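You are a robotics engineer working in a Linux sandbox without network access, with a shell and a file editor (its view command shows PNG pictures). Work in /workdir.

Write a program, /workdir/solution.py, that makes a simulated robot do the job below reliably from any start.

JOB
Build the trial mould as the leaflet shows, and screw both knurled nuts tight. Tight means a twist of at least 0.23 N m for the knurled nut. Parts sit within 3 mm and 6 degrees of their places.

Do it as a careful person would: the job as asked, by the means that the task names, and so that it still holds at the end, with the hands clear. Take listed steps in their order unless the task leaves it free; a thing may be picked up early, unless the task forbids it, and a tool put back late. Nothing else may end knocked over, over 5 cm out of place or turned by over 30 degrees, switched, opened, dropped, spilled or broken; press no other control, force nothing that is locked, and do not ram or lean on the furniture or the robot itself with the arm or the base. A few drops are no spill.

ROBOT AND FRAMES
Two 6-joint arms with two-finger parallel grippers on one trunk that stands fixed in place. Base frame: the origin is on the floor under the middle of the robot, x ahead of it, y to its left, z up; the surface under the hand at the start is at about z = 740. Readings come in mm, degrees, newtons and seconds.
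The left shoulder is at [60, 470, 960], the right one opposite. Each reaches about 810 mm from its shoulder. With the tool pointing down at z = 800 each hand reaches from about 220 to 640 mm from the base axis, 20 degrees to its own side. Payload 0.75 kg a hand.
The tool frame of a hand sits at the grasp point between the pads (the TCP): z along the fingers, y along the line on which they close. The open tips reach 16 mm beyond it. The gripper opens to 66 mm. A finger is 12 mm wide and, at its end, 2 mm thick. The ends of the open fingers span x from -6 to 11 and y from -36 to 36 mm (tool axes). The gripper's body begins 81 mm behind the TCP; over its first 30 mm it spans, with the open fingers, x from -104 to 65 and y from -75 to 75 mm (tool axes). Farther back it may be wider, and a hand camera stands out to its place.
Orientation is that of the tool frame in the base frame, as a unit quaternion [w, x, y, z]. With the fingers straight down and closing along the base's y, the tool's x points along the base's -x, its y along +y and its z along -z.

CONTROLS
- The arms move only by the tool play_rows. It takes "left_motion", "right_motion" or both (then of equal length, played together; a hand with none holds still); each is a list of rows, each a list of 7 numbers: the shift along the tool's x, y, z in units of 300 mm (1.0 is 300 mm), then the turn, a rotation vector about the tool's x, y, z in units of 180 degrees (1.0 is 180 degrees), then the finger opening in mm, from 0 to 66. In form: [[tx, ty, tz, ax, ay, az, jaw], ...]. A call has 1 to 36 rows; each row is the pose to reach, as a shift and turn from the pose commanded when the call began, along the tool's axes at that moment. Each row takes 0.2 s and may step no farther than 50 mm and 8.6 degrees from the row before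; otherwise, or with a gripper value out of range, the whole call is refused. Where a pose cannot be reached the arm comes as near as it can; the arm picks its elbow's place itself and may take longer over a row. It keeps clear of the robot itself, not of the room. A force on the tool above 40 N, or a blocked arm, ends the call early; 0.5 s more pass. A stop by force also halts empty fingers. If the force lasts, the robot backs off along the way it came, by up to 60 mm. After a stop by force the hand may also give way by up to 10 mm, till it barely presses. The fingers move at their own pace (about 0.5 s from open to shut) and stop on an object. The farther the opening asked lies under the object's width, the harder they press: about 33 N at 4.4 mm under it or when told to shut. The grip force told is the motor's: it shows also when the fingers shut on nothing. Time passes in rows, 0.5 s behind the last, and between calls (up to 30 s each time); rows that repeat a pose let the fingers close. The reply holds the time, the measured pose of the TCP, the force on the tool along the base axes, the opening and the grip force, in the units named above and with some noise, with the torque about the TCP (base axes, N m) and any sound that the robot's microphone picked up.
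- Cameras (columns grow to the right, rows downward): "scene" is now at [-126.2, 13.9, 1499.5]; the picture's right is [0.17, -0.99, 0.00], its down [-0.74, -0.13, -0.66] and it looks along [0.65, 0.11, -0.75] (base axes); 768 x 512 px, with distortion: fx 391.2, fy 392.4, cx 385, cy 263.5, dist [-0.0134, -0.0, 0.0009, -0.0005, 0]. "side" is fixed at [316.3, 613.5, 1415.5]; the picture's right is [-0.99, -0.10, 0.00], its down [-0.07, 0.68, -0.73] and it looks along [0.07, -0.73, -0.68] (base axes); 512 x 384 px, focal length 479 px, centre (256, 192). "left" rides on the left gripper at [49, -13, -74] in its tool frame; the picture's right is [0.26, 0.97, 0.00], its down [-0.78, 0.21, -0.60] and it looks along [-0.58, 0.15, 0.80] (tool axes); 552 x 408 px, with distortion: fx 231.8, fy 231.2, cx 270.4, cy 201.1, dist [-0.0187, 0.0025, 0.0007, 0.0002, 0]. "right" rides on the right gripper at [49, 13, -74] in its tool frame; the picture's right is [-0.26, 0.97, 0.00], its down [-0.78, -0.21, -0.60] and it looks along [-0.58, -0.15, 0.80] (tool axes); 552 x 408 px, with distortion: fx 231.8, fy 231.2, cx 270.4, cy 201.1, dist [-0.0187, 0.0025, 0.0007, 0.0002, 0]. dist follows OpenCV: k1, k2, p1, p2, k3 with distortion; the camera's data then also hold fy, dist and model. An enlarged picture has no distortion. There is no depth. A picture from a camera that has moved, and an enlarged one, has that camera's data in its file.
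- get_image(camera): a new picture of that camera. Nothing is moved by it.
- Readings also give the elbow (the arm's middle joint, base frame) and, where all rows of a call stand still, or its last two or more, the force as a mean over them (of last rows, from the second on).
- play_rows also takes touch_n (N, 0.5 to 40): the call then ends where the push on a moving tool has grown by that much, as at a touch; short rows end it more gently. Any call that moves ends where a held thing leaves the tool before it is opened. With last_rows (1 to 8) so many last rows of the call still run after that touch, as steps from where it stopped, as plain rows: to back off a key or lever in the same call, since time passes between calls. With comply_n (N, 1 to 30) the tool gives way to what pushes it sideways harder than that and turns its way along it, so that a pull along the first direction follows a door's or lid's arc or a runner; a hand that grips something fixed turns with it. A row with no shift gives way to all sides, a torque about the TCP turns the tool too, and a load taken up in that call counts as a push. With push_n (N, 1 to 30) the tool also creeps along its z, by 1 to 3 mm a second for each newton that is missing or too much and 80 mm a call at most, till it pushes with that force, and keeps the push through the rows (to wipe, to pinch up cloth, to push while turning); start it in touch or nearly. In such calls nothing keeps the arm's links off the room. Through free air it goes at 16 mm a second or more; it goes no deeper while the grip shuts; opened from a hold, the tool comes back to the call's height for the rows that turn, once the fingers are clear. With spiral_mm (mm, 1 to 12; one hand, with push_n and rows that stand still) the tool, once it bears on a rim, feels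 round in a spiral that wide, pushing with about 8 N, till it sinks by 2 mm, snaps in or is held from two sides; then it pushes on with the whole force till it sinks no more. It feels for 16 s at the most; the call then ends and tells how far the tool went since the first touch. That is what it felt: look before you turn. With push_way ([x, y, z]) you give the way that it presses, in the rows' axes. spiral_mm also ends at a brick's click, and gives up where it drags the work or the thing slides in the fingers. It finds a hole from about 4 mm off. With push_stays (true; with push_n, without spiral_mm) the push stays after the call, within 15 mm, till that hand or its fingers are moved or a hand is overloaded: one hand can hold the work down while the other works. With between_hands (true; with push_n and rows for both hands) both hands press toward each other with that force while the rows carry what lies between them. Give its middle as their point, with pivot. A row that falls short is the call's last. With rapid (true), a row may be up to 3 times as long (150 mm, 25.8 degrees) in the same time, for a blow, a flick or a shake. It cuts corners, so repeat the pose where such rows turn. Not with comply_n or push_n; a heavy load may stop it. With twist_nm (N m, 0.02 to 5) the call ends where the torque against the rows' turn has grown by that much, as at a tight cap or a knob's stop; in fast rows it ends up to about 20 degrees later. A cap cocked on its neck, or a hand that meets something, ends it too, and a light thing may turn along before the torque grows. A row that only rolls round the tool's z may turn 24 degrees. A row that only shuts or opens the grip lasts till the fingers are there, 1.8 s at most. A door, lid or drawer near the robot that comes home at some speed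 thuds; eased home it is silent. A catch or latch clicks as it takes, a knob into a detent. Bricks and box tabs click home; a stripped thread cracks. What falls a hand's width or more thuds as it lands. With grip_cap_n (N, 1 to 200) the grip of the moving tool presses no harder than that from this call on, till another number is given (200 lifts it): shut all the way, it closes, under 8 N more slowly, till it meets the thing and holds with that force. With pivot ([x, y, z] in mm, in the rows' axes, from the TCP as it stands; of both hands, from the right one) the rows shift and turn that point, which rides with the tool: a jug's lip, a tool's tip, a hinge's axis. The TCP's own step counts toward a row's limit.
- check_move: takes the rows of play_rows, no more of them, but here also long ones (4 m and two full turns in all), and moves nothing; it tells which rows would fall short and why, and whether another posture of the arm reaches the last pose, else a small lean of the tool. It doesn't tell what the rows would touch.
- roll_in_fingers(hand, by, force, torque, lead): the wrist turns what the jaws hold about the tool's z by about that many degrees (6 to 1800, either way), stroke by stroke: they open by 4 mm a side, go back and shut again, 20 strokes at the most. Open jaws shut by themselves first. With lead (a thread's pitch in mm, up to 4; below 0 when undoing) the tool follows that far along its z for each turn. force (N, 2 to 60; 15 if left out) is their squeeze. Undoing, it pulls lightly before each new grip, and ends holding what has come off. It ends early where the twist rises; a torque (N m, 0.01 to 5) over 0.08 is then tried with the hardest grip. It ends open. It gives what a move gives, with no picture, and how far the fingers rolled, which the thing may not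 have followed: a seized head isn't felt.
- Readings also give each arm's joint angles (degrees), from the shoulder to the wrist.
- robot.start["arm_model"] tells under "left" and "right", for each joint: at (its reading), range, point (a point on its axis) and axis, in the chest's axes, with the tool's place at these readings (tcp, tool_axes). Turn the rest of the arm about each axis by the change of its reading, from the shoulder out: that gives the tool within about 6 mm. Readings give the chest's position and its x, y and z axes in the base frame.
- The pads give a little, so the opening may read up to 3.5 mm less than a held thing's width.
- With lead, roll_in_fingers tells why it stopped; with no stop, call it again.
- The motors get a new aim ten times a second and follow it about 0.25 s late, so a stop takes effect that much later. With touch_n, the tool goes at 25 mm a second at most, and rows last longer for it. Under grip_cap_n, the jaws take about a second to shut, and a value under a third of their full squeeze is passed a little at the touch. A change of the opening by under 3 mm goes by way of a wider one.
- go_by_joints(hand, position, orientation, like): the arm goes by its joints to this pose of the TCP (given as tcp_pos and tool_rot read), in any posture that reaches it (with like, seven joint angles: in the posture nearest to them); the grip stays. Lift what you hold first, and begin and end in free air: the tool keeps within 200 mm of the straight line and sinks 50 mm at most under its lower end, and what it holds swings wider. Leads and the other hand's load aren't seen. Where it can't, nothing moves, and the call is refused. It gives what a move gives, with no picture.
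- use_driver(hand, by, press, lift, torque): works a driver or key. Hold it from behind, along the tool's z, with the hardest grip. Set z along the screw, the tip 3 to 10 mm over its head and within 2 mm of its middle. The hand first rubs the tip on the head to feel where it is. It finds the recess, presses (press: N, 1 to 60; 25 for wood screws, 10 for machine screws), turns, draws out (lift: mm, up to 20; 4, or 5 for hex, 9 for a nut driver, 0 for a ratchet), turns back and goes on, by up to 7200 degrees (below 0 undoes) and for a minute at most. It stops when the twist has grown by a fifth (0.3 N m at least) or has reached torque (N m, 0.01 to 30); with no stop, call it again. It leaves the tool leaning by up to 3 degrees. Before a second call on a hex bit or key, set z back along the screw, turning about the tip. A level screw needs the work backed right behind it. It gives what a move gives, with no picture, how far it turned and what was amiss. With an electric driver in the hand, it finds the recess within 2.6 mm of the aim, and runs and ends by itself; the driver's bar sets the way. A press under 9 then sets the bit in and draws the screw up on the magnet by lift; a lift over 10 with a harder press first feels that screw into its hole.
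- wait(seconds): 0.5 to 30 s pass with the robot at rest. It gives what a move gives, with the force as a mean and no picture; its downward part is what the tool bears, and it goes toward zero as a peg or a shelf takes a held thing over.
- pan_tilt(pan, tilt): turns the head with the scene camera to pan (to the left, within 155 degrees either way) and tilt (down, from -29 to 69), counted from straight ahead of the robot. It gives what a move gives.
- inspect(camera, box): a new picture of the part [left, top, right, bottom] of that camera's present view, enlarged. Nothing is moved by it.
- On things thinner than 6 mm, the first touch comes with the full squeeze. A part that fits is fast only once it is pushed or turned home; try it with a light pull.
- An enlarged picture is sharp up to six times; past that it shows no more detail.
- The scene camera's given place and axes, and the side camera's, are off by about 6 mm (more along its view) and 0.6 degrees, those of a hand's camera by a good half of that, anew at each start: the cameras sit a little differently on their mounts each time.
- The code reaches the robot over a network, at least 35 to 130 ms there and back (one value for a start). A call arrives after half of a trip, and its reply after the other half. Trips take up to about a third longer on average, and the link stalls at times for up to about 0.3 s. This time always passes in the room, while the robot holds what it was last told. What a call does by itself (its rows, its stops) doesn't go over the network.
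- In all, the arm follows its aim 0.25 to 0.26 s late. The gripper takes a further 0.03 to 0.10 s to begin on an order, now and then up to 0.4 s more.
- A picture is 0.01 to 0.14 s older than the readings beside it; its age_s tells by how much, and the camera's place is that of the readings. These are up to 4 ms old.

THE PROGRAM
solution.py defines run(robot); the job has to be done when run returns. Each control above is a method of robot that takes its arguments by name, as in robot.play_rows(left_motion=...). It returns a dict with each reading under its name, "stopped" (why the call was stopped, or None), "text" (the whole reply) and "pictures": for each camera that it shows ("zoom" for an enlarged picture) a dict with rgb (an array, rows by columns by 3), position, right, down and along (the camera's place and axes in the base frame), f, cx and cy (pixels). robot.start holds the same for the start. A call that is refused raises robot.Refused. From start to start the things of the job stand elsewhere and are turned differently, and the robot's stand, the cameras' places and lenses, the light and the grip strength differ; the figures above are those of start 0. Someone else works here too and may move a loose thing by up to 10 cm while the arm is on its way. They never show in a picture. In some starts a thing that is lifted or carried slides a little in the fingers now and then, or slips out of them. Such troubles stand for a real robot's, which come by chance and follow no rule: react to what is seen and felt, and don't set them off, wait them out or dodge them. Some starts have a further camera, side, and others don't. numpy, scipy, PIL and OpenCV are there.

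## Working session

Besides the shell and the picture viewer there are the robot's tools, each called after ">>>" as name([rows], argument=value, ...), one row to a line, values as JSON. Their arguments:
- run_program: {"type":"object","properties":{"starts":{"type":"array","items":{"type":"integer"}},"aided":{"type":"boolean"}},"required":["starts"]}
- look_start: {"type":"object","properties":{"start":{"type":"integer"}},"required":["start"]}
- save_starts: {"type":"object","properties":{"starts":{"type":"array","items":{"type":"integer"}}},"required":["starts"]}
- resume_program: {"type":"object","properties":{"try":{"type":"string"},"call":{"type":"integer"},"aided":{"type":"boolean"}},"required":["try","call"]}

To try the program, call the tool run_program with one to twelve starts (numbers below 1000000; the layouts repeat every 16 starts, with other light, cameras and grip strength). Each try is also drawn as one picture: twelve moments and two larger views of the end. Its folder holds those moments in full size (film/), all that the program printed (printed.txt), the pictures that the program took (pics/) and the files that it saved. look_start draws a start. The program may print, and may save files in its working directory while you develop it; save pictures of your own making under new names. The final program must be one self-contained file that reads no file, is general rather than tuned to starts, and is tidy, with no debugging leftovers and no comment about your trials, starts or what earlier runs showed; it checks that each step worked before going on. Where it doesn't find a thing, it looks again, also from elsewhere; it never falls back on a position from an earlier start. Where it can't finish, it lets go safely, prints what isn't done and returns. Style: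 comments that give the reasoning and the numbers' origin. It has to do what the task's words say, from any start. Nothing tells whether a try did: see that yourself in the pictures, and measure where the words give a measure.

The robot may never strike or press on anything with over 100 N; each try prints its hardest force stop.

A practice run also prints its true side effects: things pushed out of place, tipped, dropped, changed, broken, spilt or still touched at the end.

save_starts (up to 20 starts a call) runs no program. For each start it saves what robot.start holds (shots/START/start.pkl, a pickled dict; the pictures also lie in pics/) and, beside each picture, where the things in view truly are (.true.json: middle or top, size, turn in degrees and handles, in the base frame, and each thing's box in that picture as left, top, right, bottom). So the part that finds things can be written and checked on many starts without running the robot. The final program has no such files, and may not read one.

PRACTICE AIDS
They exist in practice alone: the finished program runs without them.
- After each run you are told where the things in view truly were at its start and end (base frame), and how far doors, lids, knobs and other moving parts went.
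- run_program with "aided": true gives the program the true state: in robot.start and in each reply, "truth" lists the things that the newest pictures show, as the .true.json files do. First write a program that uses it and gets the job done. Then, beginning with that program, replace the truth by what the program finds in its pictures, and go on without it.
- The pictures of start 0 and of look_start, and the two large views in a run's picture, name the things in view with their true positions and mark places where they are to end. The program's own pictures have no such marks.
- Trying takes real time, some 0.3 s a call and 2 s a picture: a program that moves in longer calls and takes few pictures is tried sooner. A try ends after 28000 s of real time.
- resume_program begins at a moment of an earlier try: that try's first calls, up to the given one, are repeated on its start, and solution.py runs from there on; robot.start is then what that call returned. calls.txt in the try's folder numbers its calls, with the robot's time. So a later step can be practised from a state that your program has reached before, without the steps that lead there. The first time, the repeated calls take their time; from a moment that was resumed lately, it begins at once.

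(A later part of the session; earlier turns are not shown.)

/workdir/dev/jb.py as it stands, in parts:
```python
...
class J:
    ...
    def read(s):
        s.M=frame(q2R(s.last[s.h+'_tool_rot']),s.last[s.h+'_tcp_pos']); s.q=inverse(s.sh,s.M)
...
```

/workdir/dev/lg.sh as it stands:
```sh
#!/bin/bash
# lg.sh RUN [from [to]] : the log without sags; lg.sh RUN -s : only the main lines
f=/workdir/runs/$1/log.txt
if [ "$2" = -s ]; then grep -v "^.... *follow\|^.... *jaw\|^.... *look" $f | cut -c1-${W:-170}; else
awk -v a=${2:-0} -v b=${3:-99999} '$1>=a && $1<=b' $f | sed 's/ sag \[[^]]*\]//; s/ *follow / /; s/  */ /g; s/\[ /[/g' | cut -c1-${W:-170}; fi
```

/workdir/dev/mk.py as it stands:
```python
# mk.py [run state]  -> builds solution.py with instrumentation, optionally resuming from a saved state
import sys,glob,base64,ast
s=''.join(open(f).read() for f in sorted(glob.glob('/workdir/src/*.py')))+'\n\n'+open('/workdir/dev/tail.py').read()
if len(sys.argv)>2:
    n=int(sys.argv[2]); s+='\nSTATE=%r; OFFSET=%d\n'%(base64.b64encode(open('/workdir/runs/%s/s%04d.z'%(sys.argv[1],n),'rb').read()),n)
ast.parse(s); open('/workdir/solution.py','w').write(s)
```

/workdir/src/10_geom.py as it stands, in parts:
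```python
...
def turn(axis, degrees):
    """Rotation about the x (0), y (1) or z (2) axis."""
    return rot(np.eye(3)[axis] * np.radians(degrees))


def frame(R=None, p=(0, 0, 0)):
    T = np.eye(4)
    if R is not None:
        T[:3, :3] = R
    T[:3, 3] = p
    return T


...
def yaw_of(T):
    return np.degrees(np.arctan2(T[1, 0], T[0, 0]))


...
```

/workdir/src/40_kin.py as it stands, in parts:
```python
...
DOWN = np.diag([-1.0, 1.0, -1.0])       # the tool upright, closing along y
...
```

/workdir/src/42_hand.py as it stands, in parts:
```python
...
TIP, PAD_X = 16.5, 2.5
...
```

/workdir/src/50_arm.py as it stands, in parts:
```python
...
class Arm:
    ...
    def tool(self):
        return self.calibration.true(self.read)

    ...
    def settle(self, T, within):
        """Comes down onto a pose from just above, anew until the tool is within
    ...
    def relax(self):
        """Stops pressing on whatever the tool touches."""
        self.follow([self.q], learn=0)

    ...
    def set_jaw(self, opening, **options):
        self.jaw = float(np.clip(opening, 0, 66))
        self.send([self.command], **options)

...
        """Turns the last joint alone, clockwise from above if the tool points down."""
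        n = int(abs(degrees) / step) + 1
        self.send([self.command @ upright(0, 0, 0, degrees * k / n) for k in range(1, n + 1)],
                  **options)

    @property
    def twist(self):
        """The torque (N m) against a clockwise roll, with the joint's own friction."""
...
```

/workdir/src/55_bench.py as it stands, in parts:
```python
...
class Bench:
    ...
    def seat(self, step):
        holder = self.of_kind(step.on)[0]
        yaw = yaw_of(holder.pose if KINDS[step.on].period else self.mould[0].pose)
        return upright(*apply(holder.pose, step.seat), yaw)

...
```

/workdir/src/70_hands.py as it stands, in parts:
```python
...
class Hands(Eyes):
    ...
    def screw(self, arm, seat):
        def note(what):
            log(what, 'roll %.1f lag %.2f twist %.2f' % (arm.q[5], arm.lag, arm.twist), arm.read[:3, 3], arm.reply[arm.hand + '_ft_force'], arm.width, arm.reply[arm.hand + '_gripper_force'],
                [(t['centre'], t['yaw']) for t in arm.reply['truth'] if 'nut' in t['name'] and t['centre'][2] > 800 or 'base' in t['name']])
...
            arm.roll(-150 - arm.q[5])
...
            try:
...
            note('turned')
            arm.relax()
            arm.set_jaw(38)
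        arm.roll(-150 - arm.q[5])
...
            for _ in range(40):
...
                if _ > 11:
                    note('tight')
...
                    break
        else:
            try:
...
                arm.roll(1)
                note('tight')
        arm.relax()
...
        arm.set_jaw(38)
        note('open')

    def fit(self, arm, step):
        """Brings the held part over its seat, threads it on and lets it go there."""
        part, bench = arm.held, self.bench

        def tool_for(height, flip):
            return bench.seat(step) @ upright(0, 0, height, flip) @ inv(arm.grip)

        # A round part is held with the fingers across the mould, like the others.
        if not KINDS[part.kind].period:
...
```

```bash
cd /workdir; r=$(ls runs | tail -1); W=200 dev/lg.sh $r -s | sed 's/  */ /g; s/\.0,/,/g; s/\.0\]/]/g; s/\.0)/)/g'
```

```text
 477 PICK left nut tilt 0 at [342.1 1.7 764.5]
 483 FIT left nut
 492 sunk nut from [ 0.2 0.1 18.8] short 8.0 [0.1 0.8 9.6 0.3 0. 0.1]
 497 back roll -149.8 lag -0.52 twist -0.09 [437.4 215.9 859.2] [-0.6, 1.2, -0.3] 36.2 0.0 [([453, 169, 796], -74), ([439, 217, 852], 3)]
 499 shut roll -150.2 lag -0.10 twist 0.09 [438.3 216.7 858.9] [-1.7, 1.9, 5.1] 27.3 10.2 [([453, 169, 796], -74), ([439, 217, 852], 3)]
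 500 turned roll -1.2 lag 0.88 twist 0.11 [438. 215.9 857.8] [-1.8, 1.7, 3.7] 26.6 9.9 [([453, 169, 796], -74), ([439, 217, 851], -137)]
 501 turned roll 149.3 lag 0.37 twist 0.10 [439. 215.8 857.1] [0, 1.1, 4.4] 26.6 10.0 [([453, 169, 796], -74), ([439, 217, 851], 73)]
 505 back roll -149.4 lag -0.38 twist -0.10 [436.2 215.3 856.7] [1.5, 0.1, 0.1] 37.7 0.0 [([453, 169, 796], -74), ([439, 217, 851], 73)]
 507 shut roll -149.8 lag 0.04 twist -0.04 [437.9 217.3 856.7] [-0.9, 1.1, 2.7] 26.4 9.8 [([453, 169, 796], -74), ([439, 217, 851], 73)]
 508 turned roll -0.3 lag 0.52 twist 0.17 [439.7 215.1 856.1] [1.6, -0.8, 1.1] 26.4 9.8 [([453, 169, 796], -74), ([438, 217, 850], -76)]
 509 turned roll 149.8 lag 0.45 twist 0.11 [437.2 215.9 855.6] [0.4, 0.7, 2.6] 26.4 9.6 [([453, 169, 796], -74), ([439, 217, 850], 134)]
 513 back roll -149.3 lag -0.44 twist -0.09 [435.2 215.8 855.3] [-2.1, 2, -0.6] 37.7 0.1 [([453, 169, 796], -74), ([438, 217, 850], 133)]
 515 shut roll -149.7 lag -0.14 twist 0.12 [437.4 217.9 855.8] [-1, 1.7, 2.6] 26.5 10.1 [([453, 169, 796], -74), ([438, 217, 850], 133)]
 516 turned roll -0.1 lag 0.34 twist 0.10 [440.3 215. 855.3] [5.1, -3.5, 1.8] 26.5 9.9 [([453, 169, 796], -74), ([438, 217, 849], -16)]
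 517 turned roll 149.6 lag 0.64 twist 0.13 [436.6 215.8 854.6] [3.7, -0.6, 6.9] 26.5 9.3 [([453, 169, 796], -74), ([438, 217, 849], -166)]
 521 back roll -149.0 lag -0.57 twist -0.03 [436.2 215.4 855.4] [0.9, -1.2, -0.9] 37.8 0.0 [([453, 169, 796], -74), ([438, 217, 849], -166)]
 523 shut roll -149.4 lag -0.19 twist -0.07 [437.6 217.6 855.3] [2.2, 0.7, 3.7] 26.9 10.3 [([453, 169, 796], -74), ([438, 217, 849], -166)]
 524 turned roll -0.2 lag 0.59 twist 0.12 [439.9 215. 855. ] [4.2, -2.3, 2] 26.9 9.2 [([453, 169, 796], -74), ([438, 217, 848], 44)]
 525 turned roll 149.8 lag 0.59 twist 0.11 [436.7 215.8 854.1] [1.5, -1.7, 3.2] 26.8 9.9 [([453, 169, 796], -74), ([438, 217, 848], -106)]
 529 back roll -149.3 lag -0.46 twist -0.07 [435.2 216.7 854.6] [-1, 0.8, -1.1] 37.8 0.2 [([453, 169, 796], -74), ([438, 217, 848], -106)]
 531 shut roll -149.7 lag -0.06 twist -0.07 [437.6 218. 854.8] [0, 2.3, 2.1] 26.8 9.7 [([453, 169, 796], -74), ([438, 217, 848], -106)]
 532 turned roll 0.3 lag -0.02 twist 0.06 [440.1 214.8 854.4] [3.3, -2.3, 0.1] 26.8 9.8 [([453, 169, 796], -74), ([438, 217, 847], 104)]
 533 turned roll 149.8 lag 0.49 twist 0.12 [436.6 215.8 853.9] [-0.5, 0.4, 2.6] 26.8 10.3 [([453, 169, 796], -74), ([438, 217, 847], -46)]
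 537 back roll -149.5 lag -0.39 twist -0.08 [435.8 215.7 853.9] [4.9, -2.6, 0.1] 37.9 0.1 [([453, 169, 796], -74), ([438, 217, 847], -46)]
 539 shut roll -149.6 lag -0.23 twist 0.09 [437.3 218.1 854. ] [2.9, 1, 1.1] 26.8 9.7 [([453, 169, 796], -74), ([438, 217, 847], -46)]
 540 turned roll -0.5 lag 0.59 twist 0.10 [439.9 215. 854. ] [2.7, -0.8, -0.8] 26.8 10.1 [([452, 169, 796], -74), ([438, 217, 846], 164)]
 541 turned roll 149.6 lag 0.49 twist 0.16 [436.8 215.9 853.4] [4, -2.2, 4.1] 26.8 10.1 [([452, 169, 796], -74), ([438, 217, 846], 13)]
 545 back roll -149.7 lag -0.35 twist -0.07 [434.7 216.4 854.7] [-0.3, -0.7, -0.3] 37.8 0.0 [([452, 169, 796], -74), ([438, 217, 846], 13)]
 547 shut roll -149.8 lag -0.31 twist -0.08 [437.4 218.2 854.5] [3.4, 1.6, 2] 26.4 10.2 [([452, 169, 796], -74), ([438, 217, 846], 13)]
 548 turned roll -0.6 lag 0.50 twist 0.08 [440.3 214.7 854.5] [4.3, -2.2, -0.6] 26.4 9.7 [([452, 169, 796], -74), ([438, 217, 845], -136)]
 549 turned roll 149.1 lag 0.75 twist 0.12 [436.3 215.9 853.9] [2.3, 0.3, 3.6] 26.4 9.9 [([452, 169, 796], -74), ([438, 217, 845], 74)]
 553 back roll -149.2 lag -0.60 twist -0.03 [434.6 216.2 854.7] [-0.6, 0.7, -1] 37.7 0.0 [([452, 169, 796], -74), ([438, 217, 845], 74)]
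 555 shut roll -149.5 lag -0.35 twist -0.00 [437.5 217.8 854.9] [1.7, 1.3, 1.4] 26.8 10.1 [([452, 169, 796], -74), ([438, 217, 845], 74)]
 556 turned roll -0.2 lag 0.36 twist 0.07 [432.9 219.6 853.3] [-2.1, 1.9, 6.5] 25.4 10.6 [([452, 169, 796], -74), ([438, 217, 844], -8)]
 557 play_rows {} STOP stopped in row 17 (left hand): the held thing left the tool; the commanded pose is now the measured one | left joints allow a turn about the tool's z of: [50, -290] / stoppe
 557 PRINT the left arm was stopped: stopped in row 17 (left hand): the held thing left the tool; the commanded pose is now the measured one
 557 SURVEY []
 564 on pins 0.55 [-0.3 0.8 0.5 1.3 1.3 0. ]
 564 surveyed []
 564 CARRY nut to [330. 0.]
 564 PICK right nut tilt 0 at [470.6 -92.5 764.5]
 577 PICK left nut tilt 0 at [331.6 0.5 764.5]
 586 FIT left nut
 593 sunk nut from [-0.6 0.3 18.6] short 8.0 [-0.4 0.4 7.8 0.2 0. 0. ]
 597 back roll -150.0 lag -0.37 twist -0.09 [465.3 119.1 854.7] [3.2, -2.9, 1.4] 37.3 0.0 [([452, 169, 796], -74), ([467, 121, 852], -50), ([438, 217, 844], -14)]
 599 shut roll -150.1 lag -0.27 twist -0.06 [466.2 120. 854.5] [-5.9, 7, 1.3] 26.6 9.7 [([452, 169, 796], -74), ([467, 121, 852], -50), ([438, 217, 844], -14)]
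 600 turned roll -0.9 lag 0.55 twist 0.16 [467. 118.8 853.6] [1, -0.8, 1.3] 26.6 9.7 [([452, 169, 796], -74), ([467, 121, 851], 160), ([438, 217, 844], -14)]
 601 turned roll 149.0 lag 0.62 twist 0.09 [465.8 119.1 851.6] [1.6, -1.2, 0] 25.0 9.7 [([452, 169, 796], -74), ([467, 121, 851], 9), ([438, 217, 844], -14)]
 605 back roll -149.2 lag -0.45 twist -0.11 [463.6 119.8 851.8] [0.7, 0.3, -0.7] 37.8 0.0 [([452, 169, 796], -74), ([467, 121, 851], 9), ([438, 217, 844], -14)]
 607 shut roll -149.4 lag -0.23 twist -0.07 [465.4 122.2 851.4] [-5.4, 6.8, -0.2] 25.2 10.2 [([452, 169, 796], -74), ([467, 121, 851], 11), ([438, 217, 844], -14)]
 608 turned roll -0.2 lag 0.53 twist 0.11 [468.6 117.4 850.6] [8.8, -7.6, 0.8] 24.8 9.9 [([452, 169, 796], -74), ([466, 121, 850], -139), ([438, 217, 844], -14)]
 609 turned roll 149.8 lag 0.53 twist 0.14 [463.8 119.5 850.3] [0.1, 0.4, 1.7] 24.8 10.2 [([452, 169, 796], -74), ([467, 121, 850], 71), ([438, 217, 844], -14)]
 613 back roll -149.1 lag -0.58 twist -0.06 [463.3 118.8 853. ] [-2.1, 2, -1.1] 38.1 0.0 [([452, 169, 796], -74), ([466, 121, 850], 71), ([438, 217, 844], -14)]
 615 shut roll -149.6 lag -0.11 twist -0.06 [466.1 120.5 854.1] [-7.5, 8.4, 0.6] 27.0 10.0 [([452, 169, 796], -74), ([466, 121, 850], 71), ([438, 217, 844], -14)]
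 616 turned roll -0.2 lag 0.49 twist 0.13 [467.1 119.1 852.6] [5.9, -4.4, 5.1] 26.9 9.9 [([452, 169, 796], -74), ([466, 121, 849], -82), ([438, 217, 844], -14)]
 617 turned roll 149.5 lag 0.79 twist 0.12 [466. 119.3 851.7] [-4.6, 6.2, -0.3] 26.8 10.0 [([452, 169, 796], -74), ([466, 121, 849], 128), ([438, 217, 844], -14)]
 621 back roll -148.9 lag -0.79 twist -0.09 [463.6 119.5 852.1] [0.8, -0.6, -0.7] 38.0 0.1 [([452, 169, 796], -74), ([466, 121, 849], 127), ([438, 217, 844], -14)]
 623 shut roll -149.5 lag -0.22 twist -0.03 [466. 120.4 852. ] [-2.3, 2.6, 0] 27.0 9.8 [([452, 169, 796], -74), ([466, 121, 849], 128), ([438, 217, 844], -14)]
 624 turned roll -0.1 lag 0.33 twist 0.07 [467.6 118.6 851.8] [4.1, -2, 0.9] 27.0 10.1 [([452, 169, 796], -74), ([466, 121, 848], -22), ([438, 217, 844], -14)]
 625 turned roll 150.0 lag 0.25 twist 0.08 [465.3 119.6 851.1] [-1.8, 1.6, -0.2] 27.0 10.2 [([452, 169, 796], -74), ([466, 121, 848], -172), ([438, 217, 844], -14)]
 629 back roll -149.4 lag -0.35 twist -0.05 [464.3 118.7 854.5] [-3, 2.8, -0.4] 37.7 0.1 [([452, 169, 796], -74), ([466, 121, 848], -172), ([438, 217, 844], -14)]
 631 shut roll -149.6 lag -0.21 twist -0.06 [466.7 119.2 854.4] [4.8, -2.9, 5.5] 26.8 10.1 [([452, 169, 796], -74), ([466, 121, 848], -172), ([438, 217, 844], -14)]
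 632 turned roll -0.4 lag 0.61 twist 0.13 [466.5 119.4 854. ] [1.8, -1.3, 1.1] 26.8 9.9 [([452, 169, 796], -74), ([466, 121, 847], 38), ([438, 217, 844], -14)]
 633 turned roll 149.7 lag 0.44 twist 0.12 [466.4 119.5 853.6] [-5.6, 5.2, 0] 26.8 9.7 [([452, 169, 796], -74), ([466, 121, 847], -112), ([438, 217, 844], -14)]
 637 back roll -149.0 lag -0.66 twist -0.10 [463.8 119.8 853.9] [-4.1, 3.8, 0] 37.9 0.0 [([452, 169, 796], -74), ([466, 121, 847], -112), ([438, 217, 844], -14)]
 639 shut roll -149.4 lag -0.29 twist -0.02 [466.5 119.3 853.5] [5, -3.5, 5.7] 26.7 9.7 [([452, 169, 796], -74), ([466, 121, 847], -112), ([438, 217, 844], -14)]
 640 turned roll -0.0 lag 0.38 twist 0.11 [466.4 119.1 853.1] [-4.9, 5, 0.3] 26.7 9.7 [([452, 169, 796], -74), ([466, 121, 846], 98), ([438, 217, 844], -14)]
 641 turned roll 149.6 lag 0.74 twist 0.10 [466.3 119.5 852.7] [-4.3, 3, -0.7] 26.7 9.6 [([452, 169, 796], -74), ([466, 121, 846], -52), ([438, 217, 844], -14)]
 645 back roll -149.3 lag -0.42 twist -0.08 [463.9 118.8 851.4] [4.7, -5, -0.1] 37.9 0.1 [([452, 169, 796], -74), ([466, 121, 846], -52), ([438, 217, 844], -14)]
 647 shut roll -149.6 lag -0.15 twist -0.03 [465.6 121.6 851.7] [0.7, 0.5, 2.8] 27.0 9.8 [([452, 169, 796], -74), ([466, 121, 846], -51), ([438, 217, 844], -14)]
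 648 turned roll -0.3 lag 0.50 twist 0.07 [467.7 117.9 851.3] [4, -3, -1.2] 26.9 10.3 [([452, 169, 796], -74), ([466, 121, 845], 157), ([438, 217, 844], -14)]
 649 turned roll 149.6 lag 0.68 twist 0.10 [464.6 119.5 850.6] [-3, 2.1, 1.7] 26.9 9.4 [([452, 169, 796], -74), ([466, 121, 845], 7), ([438, 217, 844], -14)]
 653 back roll -149.0 lag -0.56 twist -0.04 [464.6 118.4 852.5] [1.3, -0.8, -0.6] 37.7 0.1 [([452, 169, 796], -74), ([466, 121, 845], 7), ([438, 217, 844], -14)]
 655 shut roll -149.5 lag -0.10 twist -0.03 [466.4 119.1 852.6] [1.8, -0.5, 1.2] 26.4 10.2 [([452, 169, 796], -74), ([466, 121, 845], 7), ([438, 217, 844], -14)]
 656 turned roll -0.1 lag 0.45 twist 0.09 [459.9 124.9 848.6] [-6.6, 6.6, 2.9] 23.9 10.5 [([452, 169, 796], -74), ([466, 121, 844], -69), ([438, 217, 844], -14)]
 657 play_rows {} STOP stopped in row 19 (left hand): the held thing left the tool; the commanded pose is now the measured one | left joints allow a turn about the tool's z of: [20, -320] / stoppe
 657 PRINT the left arm was stopped: stopped in row 19 (left hand): the held thing left the tool; the commanded pose is now the measured one
 657 SURVEY []
 664 on pins 0.58 [-0.9 0.3 0.7 0.4 -0.1 0. ]
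 664 surveyed []
 665 PRINT 188 calls 14 pics cpu 9
```

```bash
cd /workdir; python - <<'E'
p='src/50_arm.py'; s=open(p).read()
s=s.replace("def roll(self, degrees, step=8):","def roll(self, degrees, step=8, **options):").replace("for k in range(1, n + 1)])\n\n    @property\n    def twist","for k in range(1, n + 1)],\n                  **options)\n\n    @property\n    def twist")
open(p,'w').write(s)
p='src/70_hands.py'; s=open(p).read()
a=s.index("        T = frame(arm.tool[:3, :3], seat[:3, 3] + (0, 0, TIP + 10))"); b=s.index("    def fit(")
s=s[:a]+'''        T = frame(turn(2, yaw_of(arm.tool) + 180) @ DOWN, seat[:3, 3] + (0, 0, TIP + 3))
        arm.settle(T, 1.0)
        for stroke in range(7):
            arm.roll(-150 - arm.q[5])
            arm.set_jaw(15)
            try:
                arm.roll(290 if stroke else 280, twist_nm=0.15)
            except Trouble:
                note('STOP')
            note('turned')
            arm.relax()
            arm.set_jaw(38)
        arm.roll(-150 - arm.q[5])
        arm.set_jaw(15)
        if len(self.bench.mould) == 14:
            for _ in range(40):
                arm.roll(10 if _ < 13 else 2)
                if _ > 11:
                    note('tight')
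                if arm.twist > 0.8:
                    break
        else:
            try:
                arm.roll(290, 3, twist_nm=0.15)
            except Trouble:
                note('STOP')
            for _ in range(5):
                arm.roll(1)
                note('tight')
        arm.relax()
        note('relaxed')
        arm.set_jaw(38)
        note('open')

'''+s[b:]
open(p,'w').write(s)
E
python dev/mk.py 018_start1 477
```

```text
(no output)
```

>>> resume_program(try="018_start1", call=477, aided=true)

```text
start 1: the program ran to its end; ended at 1267 s after 212 calls; force stops 0; side effects: none; picture: runs/021_start1/film.png
truly, at the start (base frame, mm): mould base plate middle [510.0, 38.0, 796.0], turned -72.0 degrees; ejector plate middle [323.0, 302.0, 770.0], turned 130.0 degrees; core plate middle [427.0, 258.0, 749.0], turned -98.0 degrees; cavity plate middle [533.0, 228.0, 750.0], turned -77.0 degrees; riser block middle [335.0, 182.0, 756.0], turned -68.0 degrees; return spring middle [292.0, -154.0, 750.0], turned -139.0 degrees; copper insert middle [395.0, -85.0, 750.0], turned -109.0 degrees; guide bush middle [599.0, -209.0, 753.0], turned 84.0 degrees; riser block middle [332.0, -217.0, 756.0], turned 30.0 degrees; return spring middle [388.0, 94.0, 750.0], turned 145.0 degrees; copper insert middle [484.0, -192.0, 750.0], turned -46.0 degrees; guide bush middle [281.0, 73.0, 753.0], turned 140.0 degrees; sprue bush middle [345.0, 63.0, 755.0], turned -110.0 degrees; locating ring middle [294.0, -57.0, 745.0], turned 23.0 degrees; knurled nut middle [463.0, -91.0, 748.0], turned -7.0 degrees; knurled nut middle [336.0, 9.0, 748.0], turned 16.0 degrees
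truly, at the end (base frame, mm): mould base plate middle [452.0, 169.0, 796.0], turned -74.0 degrees; ejector plate middle [452.0, 170.0, 786.0], turned 107.0 degrees; core plate middle [453.0, 169.0, 797.0], turned -74.0 degrees; cavity plate middle [452.0, 169.0, 816.0], turned -74.0 degrees; riser block middle [438.0, 218.0, 772.0], turned -74.0 degrees; guide bush middle [466.0, 121.0, 823.0], turned 155.0 degrees; riser block middle [466.0, 122.0, 772.0], turned -74.0 degrees; return spring middle [437.0, 165.0, 778.0], turned 70.0 degrees; guide bush middle [438.0, 218.0, 823.0], turned 118.0 degrees; sprue bush middle [452.0, 169.0, 825.0], turned -134.0 degrees; locating ring middle [451.0, 169.0, 831.0], turned 5.0 degrees; knurled nut middle [466.0, 121.0, 844.0], turned 8.0 degrees; knurled nut middle [438.0, 217.0, 844.0], turned -18.0 degrees; blue hose middle [362.0, -395.0, 744.0]; blue coupler middle [471.0, -481.0, 748.0], turned -90.0 degrees; blue coupler middle [471.0, -416.0, 748.0], turned -90.0 degrees
212 calls 9 pics cpu 7
```

```bash
cd /workdir; r=$(ls runs | tail -1); W=260 dev/lg.sh $r -s | sed 's/  */ /g; s/\.0,/,/g; s/\.0\]/]/g; s/\.0)/)/g; s/, 796//; s/, (\[43[89], 21[0-9], 844\], [-0-9]*)\]/]/'
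```

```text
 477 PICK left nut tilt 0 at [342.1 1.7 764.5]
 483 FIT left nut
 490 sunk nut from [-0.5 -0.7 20.1] short 8.0 [-0.5 0.8 9.2 0.9 0.3 0.4]
 498 turned roll 128.9 lag 0.61 twist 0.15 [437.1 215.2 850.2] [4.2, -2.8, 3.8] 24.6 30.3 [([453, 169], -74), ([438, 217, 851], 85)]
 504 turned roll 139.3 lag 0.64 twist 0.04 [438.7 215.9 850.1] [0.2, 0.1, 0.8] 24.7 32.7 [([453, 169], -74), ([438, 217, 850], 156)]
 511 turned roll 139.8 lag 0.10 twist 0.08 [438.5 215.8 849.7] [-0.8, 0.4, -0.7] 24.4 32.2 [([453, 169], -74), ([438, 217, 849], -132)]
 518 turned roll 139.7 lag 0.29 twist 0.13 [437.7 215.8 849.1] [1.7, -1.8, -0.4] 24.5 32.2 [([453, 169], -74), ([438, 217, 848], -63)]
 525 turned roll 139.7 lag 0.29 twist 0.07 [438.8 216. 848.5] [0.9, 0.1, -0.3] 25.5 33.1 [([452, 169], -74), ([438, 217, 847], 9)]
 532 turned roll 139.2 lag 0.58 twist 0.12 [438.4 216. 848.4] [0.8, -1.3, -1.2] 24.7 31.5 [([452, 169], -74), ([438, 217, 846], 81)]
 539 turned roll 139.6 lag 0.19 twist 0.08 [438.7 216. 847.3] [1.3, -1.2, -1.3] 25.2 33.1 [([452, 169], -74), ([438, 217, 845], 151)]
 557 tight roll -20.5 lag 0.32 twist 0.11 [438.1 215.9 848. ] [0.1, -1.3, 0] 26.8 33.3 [([452, 169], -74)]
 558 tight roll -18.5 lag 0.29 twist 0.17 [438.1 215.9 847.9] [-0.5, 0.2, 0.2] 26.8 32.8 [([452, 169], -74)]
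 559 tight roll -16.6 lag 0.40 twist 0.13 [438.1 215.9 848. ] [0.5, -2.2, 0.1] 26.8 32.8 [([452, 169], -74)]
 560 tight roll -14.6 lag 0.39 twist 0.16 [438.1 216. 848. ] [-2.6, 1.1, 1.3] 26.8 32.9 [([452, 169], -74)]
 561 tight roll -12.8 lag 0.62 twist 0.11 [438.1 216. 848. ] [1, -2.1, 1.4] 26.8 32.6 [([452, 169], -74)]
 562 tight roll -10.6 lag 0.37 twist 0.16 [438.1 216. 847.9] [1.1, -2.1, 0.5] 26.8 33.1 [([452, 169], -74)]
 563 tight roll -8.7 lag 0.49 twist 0.18 [438.1 216. 847.9] [2.5, -1.4, -0.8] 26.8 33.0 [([452, 169], -74)]
 564 tight roll -6.7 lag 0.44 twist 0.18 [438.2 216. 847.9] [1.5, -1.5, 0] 26.8 32.8 [([452, 169], -74)]
 565 tight roll -4.9 lag 0.63 twist 0.20 [438.2 216.1 847.9] [1.8, -1.3, -0.5] 26.8 33.4 [([452, 169], -74)]
 566 tight roll -2.7 lag 0.47 twist 0.19 [438.2 216.1 847.9] [-2.6, 1.2, -0.3] 26.8 33.8 [([452, 169], -74)]
 567 tight roll -0.6 lag 0.42 twist 0.16 [438.2 216.1 847.9] [-0.6, 0.2, 0.2] 26.8 32.6 [([452, 169], -74)]
 568 tight roll 1.3 lag 0.48 twist 0.24 [438.2 216.1 847.9] [-0.7, -0.6, -0.9] 26.8 33.0 [([452, 169], -74)]
 569 tight roll 3.1 lag 0.65 twist 0.23 [438.2 216.1 847.9] [-0.4, 0.6, -0.5] 26.8 33.1 [([452, 169], -74)]
 570 tight roll 5.2 lag 0.56 twist 0.26 [438.2 216.1 847.9] [-2, 1.5, 0.4] 26.8 32.8 [([452, 169], -74)]
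 571 tight roll 7.4 lag 0.41 twist 0.24 [438.2 216.1 847.9] [-1, -0.3, -0.4] 26.8 33.2 [([452, 169], -74)]
 572 tight roll 9.1 lag 0.67 twist 0.30 [438.3 216.2 847.9] [-0.1, -0.2, -0.2] 26.8 33.3 [([452, 169], -74)]
 573 tight roll 10.9 lag 0.83 twist 0.27 [438.4 216.1 847.9] [-0.2, -0.4, -0.1] 26.8 33.0 [([452, 169], -74)]
 574 tight roll 13.0 lag 0.73 twist 0.26 [438.4 216.1 848. ] [0, -0.7, -0.7] 26.7 33.0 [([452, 169], -74)]
 575 tight roll 15.1 lag 0.65 twist 0.24 [438.3 216.1 848. ] [1.4, -0.7, 0.4] 26.4 32.9 [([452, 169], -74)]
 576 tight roll 17.3 lag 0.46 twist 0.16 [438.2 216.3 848. ] [0.3, -1, 0] 26.4 33.3 [([452, 169], -74)]
 577 tight roll 19.3 lag 0.49 twist 0.23 [438.2 216.3 848. ] [2.4, -0.9, -0.3] 26.3 32.7 [([452, 169], -74)]
 578 tight roll 21.5 lag 0.32 twist 0.25 [438.4 216. 848. ] [1.8, -1.5, -0.4] 26.1 32.6 [([452, 169], -74)]
 579 tight roll 22.6 lag 1.13 twist 0.40 [438.4 216. 848. ] [-1.2, -1.1, 0.3] 26.0 33.1 [([452, 169], -74)]
 580 tight roll 24.8 lag 0.97 twist 0.36 [438.3 216. 848. ] [-0.2, -1.1, 0.1] 26.0 33.0 [([452, 169], -74)]
 581 tight roll 26.7 lag 1.05 twist 0.39 [438.3 216. 848. ] [-1.4, -0.7, -0.6] 26.0 32.9 [([452, 169], -74)]
 582 tight roll 28.9 lag 0.90 twist 0.42 [438.2 216.1 848. ] [-1.3, 0.9, 0.2] 26.0 32.7 [([452, 169], -74)]
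 583 tight roll 31.1 lag 0.71 twist 0.42 [438.3 216.1 848. ] [2.8, -3.7, -0.3] 26.0 33.0 [([452, 169], -74)]
 584 tight roll 32.8 lag 0.93 twist 0.44 [438.2 216.2 848. ] [-2.7, 0, -0.4] 26.0 32.7 [([452, 169], -74)]
 585 relaxed roll 33.0 lag -0.12 twist -0.02 [438.2 216.2 848. ] [3.4, -3, -0.1] 26.0 32.8 [([452, 169], -74)]
 586 open roll 33.0 lag -0.12 twist 0.04 [438.4 216.1 848. ] [3.2, -2.2, -0.2] 38.3 0.0 [([452, 169], -74)]
 588 on pins 0.56 [-0.4 1.2 1.7 0.2 0.5 -0. ]
 588 CARRY nut to [330. 0.]
 588 PICK right nut tilt 0 at [470.4 -93.2 764.5]
 606 PICK left nut tilt 0 at [330.2 2.5 764.5]
 614 FIT left nut
 622 sunk nut from [-0.3 0.8 20.6] short 8.0 [-0.1 0.2 8. 0.3 -0.3 -0.1]
 629 turned roll 129.1 lag 0.80 twist 0.11 [464.8 119. 850.4] [-0.3, 0.6, 1.2] 24.6 31.3 [([452, 169], -74), ([467, 121, 851], 120)]
 635 turned roll 139.5 lag 0.43 twist 0.10 [465.6 119.3 849.5] [4.4, -3.9, 0.4] 24.4 29.7 [([452, 169], -74), ([466, 121, 850], -167)]
 642 turned roll 139.7 lag 0.44 twist 0.11 [466.3 119.5 848.7] [-1.6, 0.9, -0.1] 24.9 30.8 [([452, 169], -74), ([466, 121, 849], -97)]
 649 turned roll 139.5 lag 0.63 twist 0.13 [466.4 119.6 847.1] [2.3, -1.7, 0.7] 24.6 32.8 [([452, 169], -74), ([466, 121, 848], -26)]
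 656 turned roll 139.5 lag 0.72 twist 0.11 [465.9 119.5 846.1] [-1.9, 1.3, 0] 24.1 30.7 [([452, 169], -74), ([466, 121, 847], 45)]
 663 turned roll 139.6 lag 0.43 twist 0.11 [465.2 119.3 844.7] [-1.3, 0.5, -0.2] 24.8 30.8 [([452, 169], -74), ([466, 121, 846], 116)]
 670 turned roll 139.6 lag 0.42 twist 0.09 [466.3 119.6 844.4] [-0.7, 0.9, 0.4] 24.7 32.9 [([452, 169], -74), ([466, 121, 845], -171)]
 677 play_rows {'twist_nm': 0.15} STOP stopped in row 26 (left hand): the torque grew by the amount asked; the commanded pose is now the measured one | left joints allow a turn about the tool's z of: [140, -200] / stopped in row 26 (left hand): the torque 
 677 STOP roll 28.8 lag 0.16 twist -0.43 [466.3 119.6 842.9] [-2.8, 3.4, -0.7] 24.2 31.0 [([452, 169], -74), ([466, 121, 844], 10)]
 678 tight roll 28.6 lag 1.33 twist 0.04 [466.3 119.6 842.9] [0, 0, -0.3] 24.2 30.3 [([452, 169], -74), ([466, 121, 844], 10)]
 679 tight roll 28.6 lag 2.33 twist 0.40 [466.3 119.6 842.9] [0.6, -1.1, 0] 24.2 31.8 [([452, 169], -74), ([466, 121, 844], 10)]
 680 tight roll 29.3 lag 2.64 twist 0.48 [466.4 119.6 842.8] [1.5, -1.4, 1] 24.2 30.8 [([452, 169], -74), ([466, 121, 844], 9)]
 681 tight roll 30.1 lag 2.83 twist 0.53 [466.4 119.6 842.8] [6.1, -6.2, 3.1] 24.2 31.4 [([452, 169], -74), ([466, 121, 844], 9)]
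 682 tight roll 31.2 lag 2.68 twist 0.48 [466.4 119.6 842.8] [0.7, -0.8, 0.2] 24.2 30.5 [([452, 169], -74), ([466, 121, 844], 8)]
 683 relaxed roll 30.9 lag 0.49 twist -0.44 [466.3 119.6 842.8] [-0.2, 0.2, -0.4] 24.2 30.9 [([452, 169], -74), ([466, 121, 844], 8)]
 684 open roll 30.1 lag 1.31 twist -0.09 [466.1 119.8 842.8] [0, 0.1, -0.1] 38.2 0.1 [([452, 169], -74), ([466, 121, 844], 8)]
 686 on pins 0.63 [-0.5 0. -0.1 0.3 -0.1 -0. ]
 689 PRINT 212 calls 9 pics cpu 7
```

```bash
cd /workdir; wc -l src/*.py; ls runs | tail -8
```

```text
   12 src/00_head.py
   78 src/10_geom.py
   97 src/20_shape.py
   95 src/25_parts.py
  292 src/30_view.py
  161 src/35_find.py
   48 src/40_kin.py
  122 src/42_hand.py
  199 src/50_arm.py
  143 src/55_bench.py
  211 src/60_plan.py
  145 src/65_eyes.py
  289 src/70_hands.py
  157 src/80_job.py
 2049 total
016_start1
016_start3
016_start4
017_start1
018_start1
019_start1
020_start1
021_start1
```

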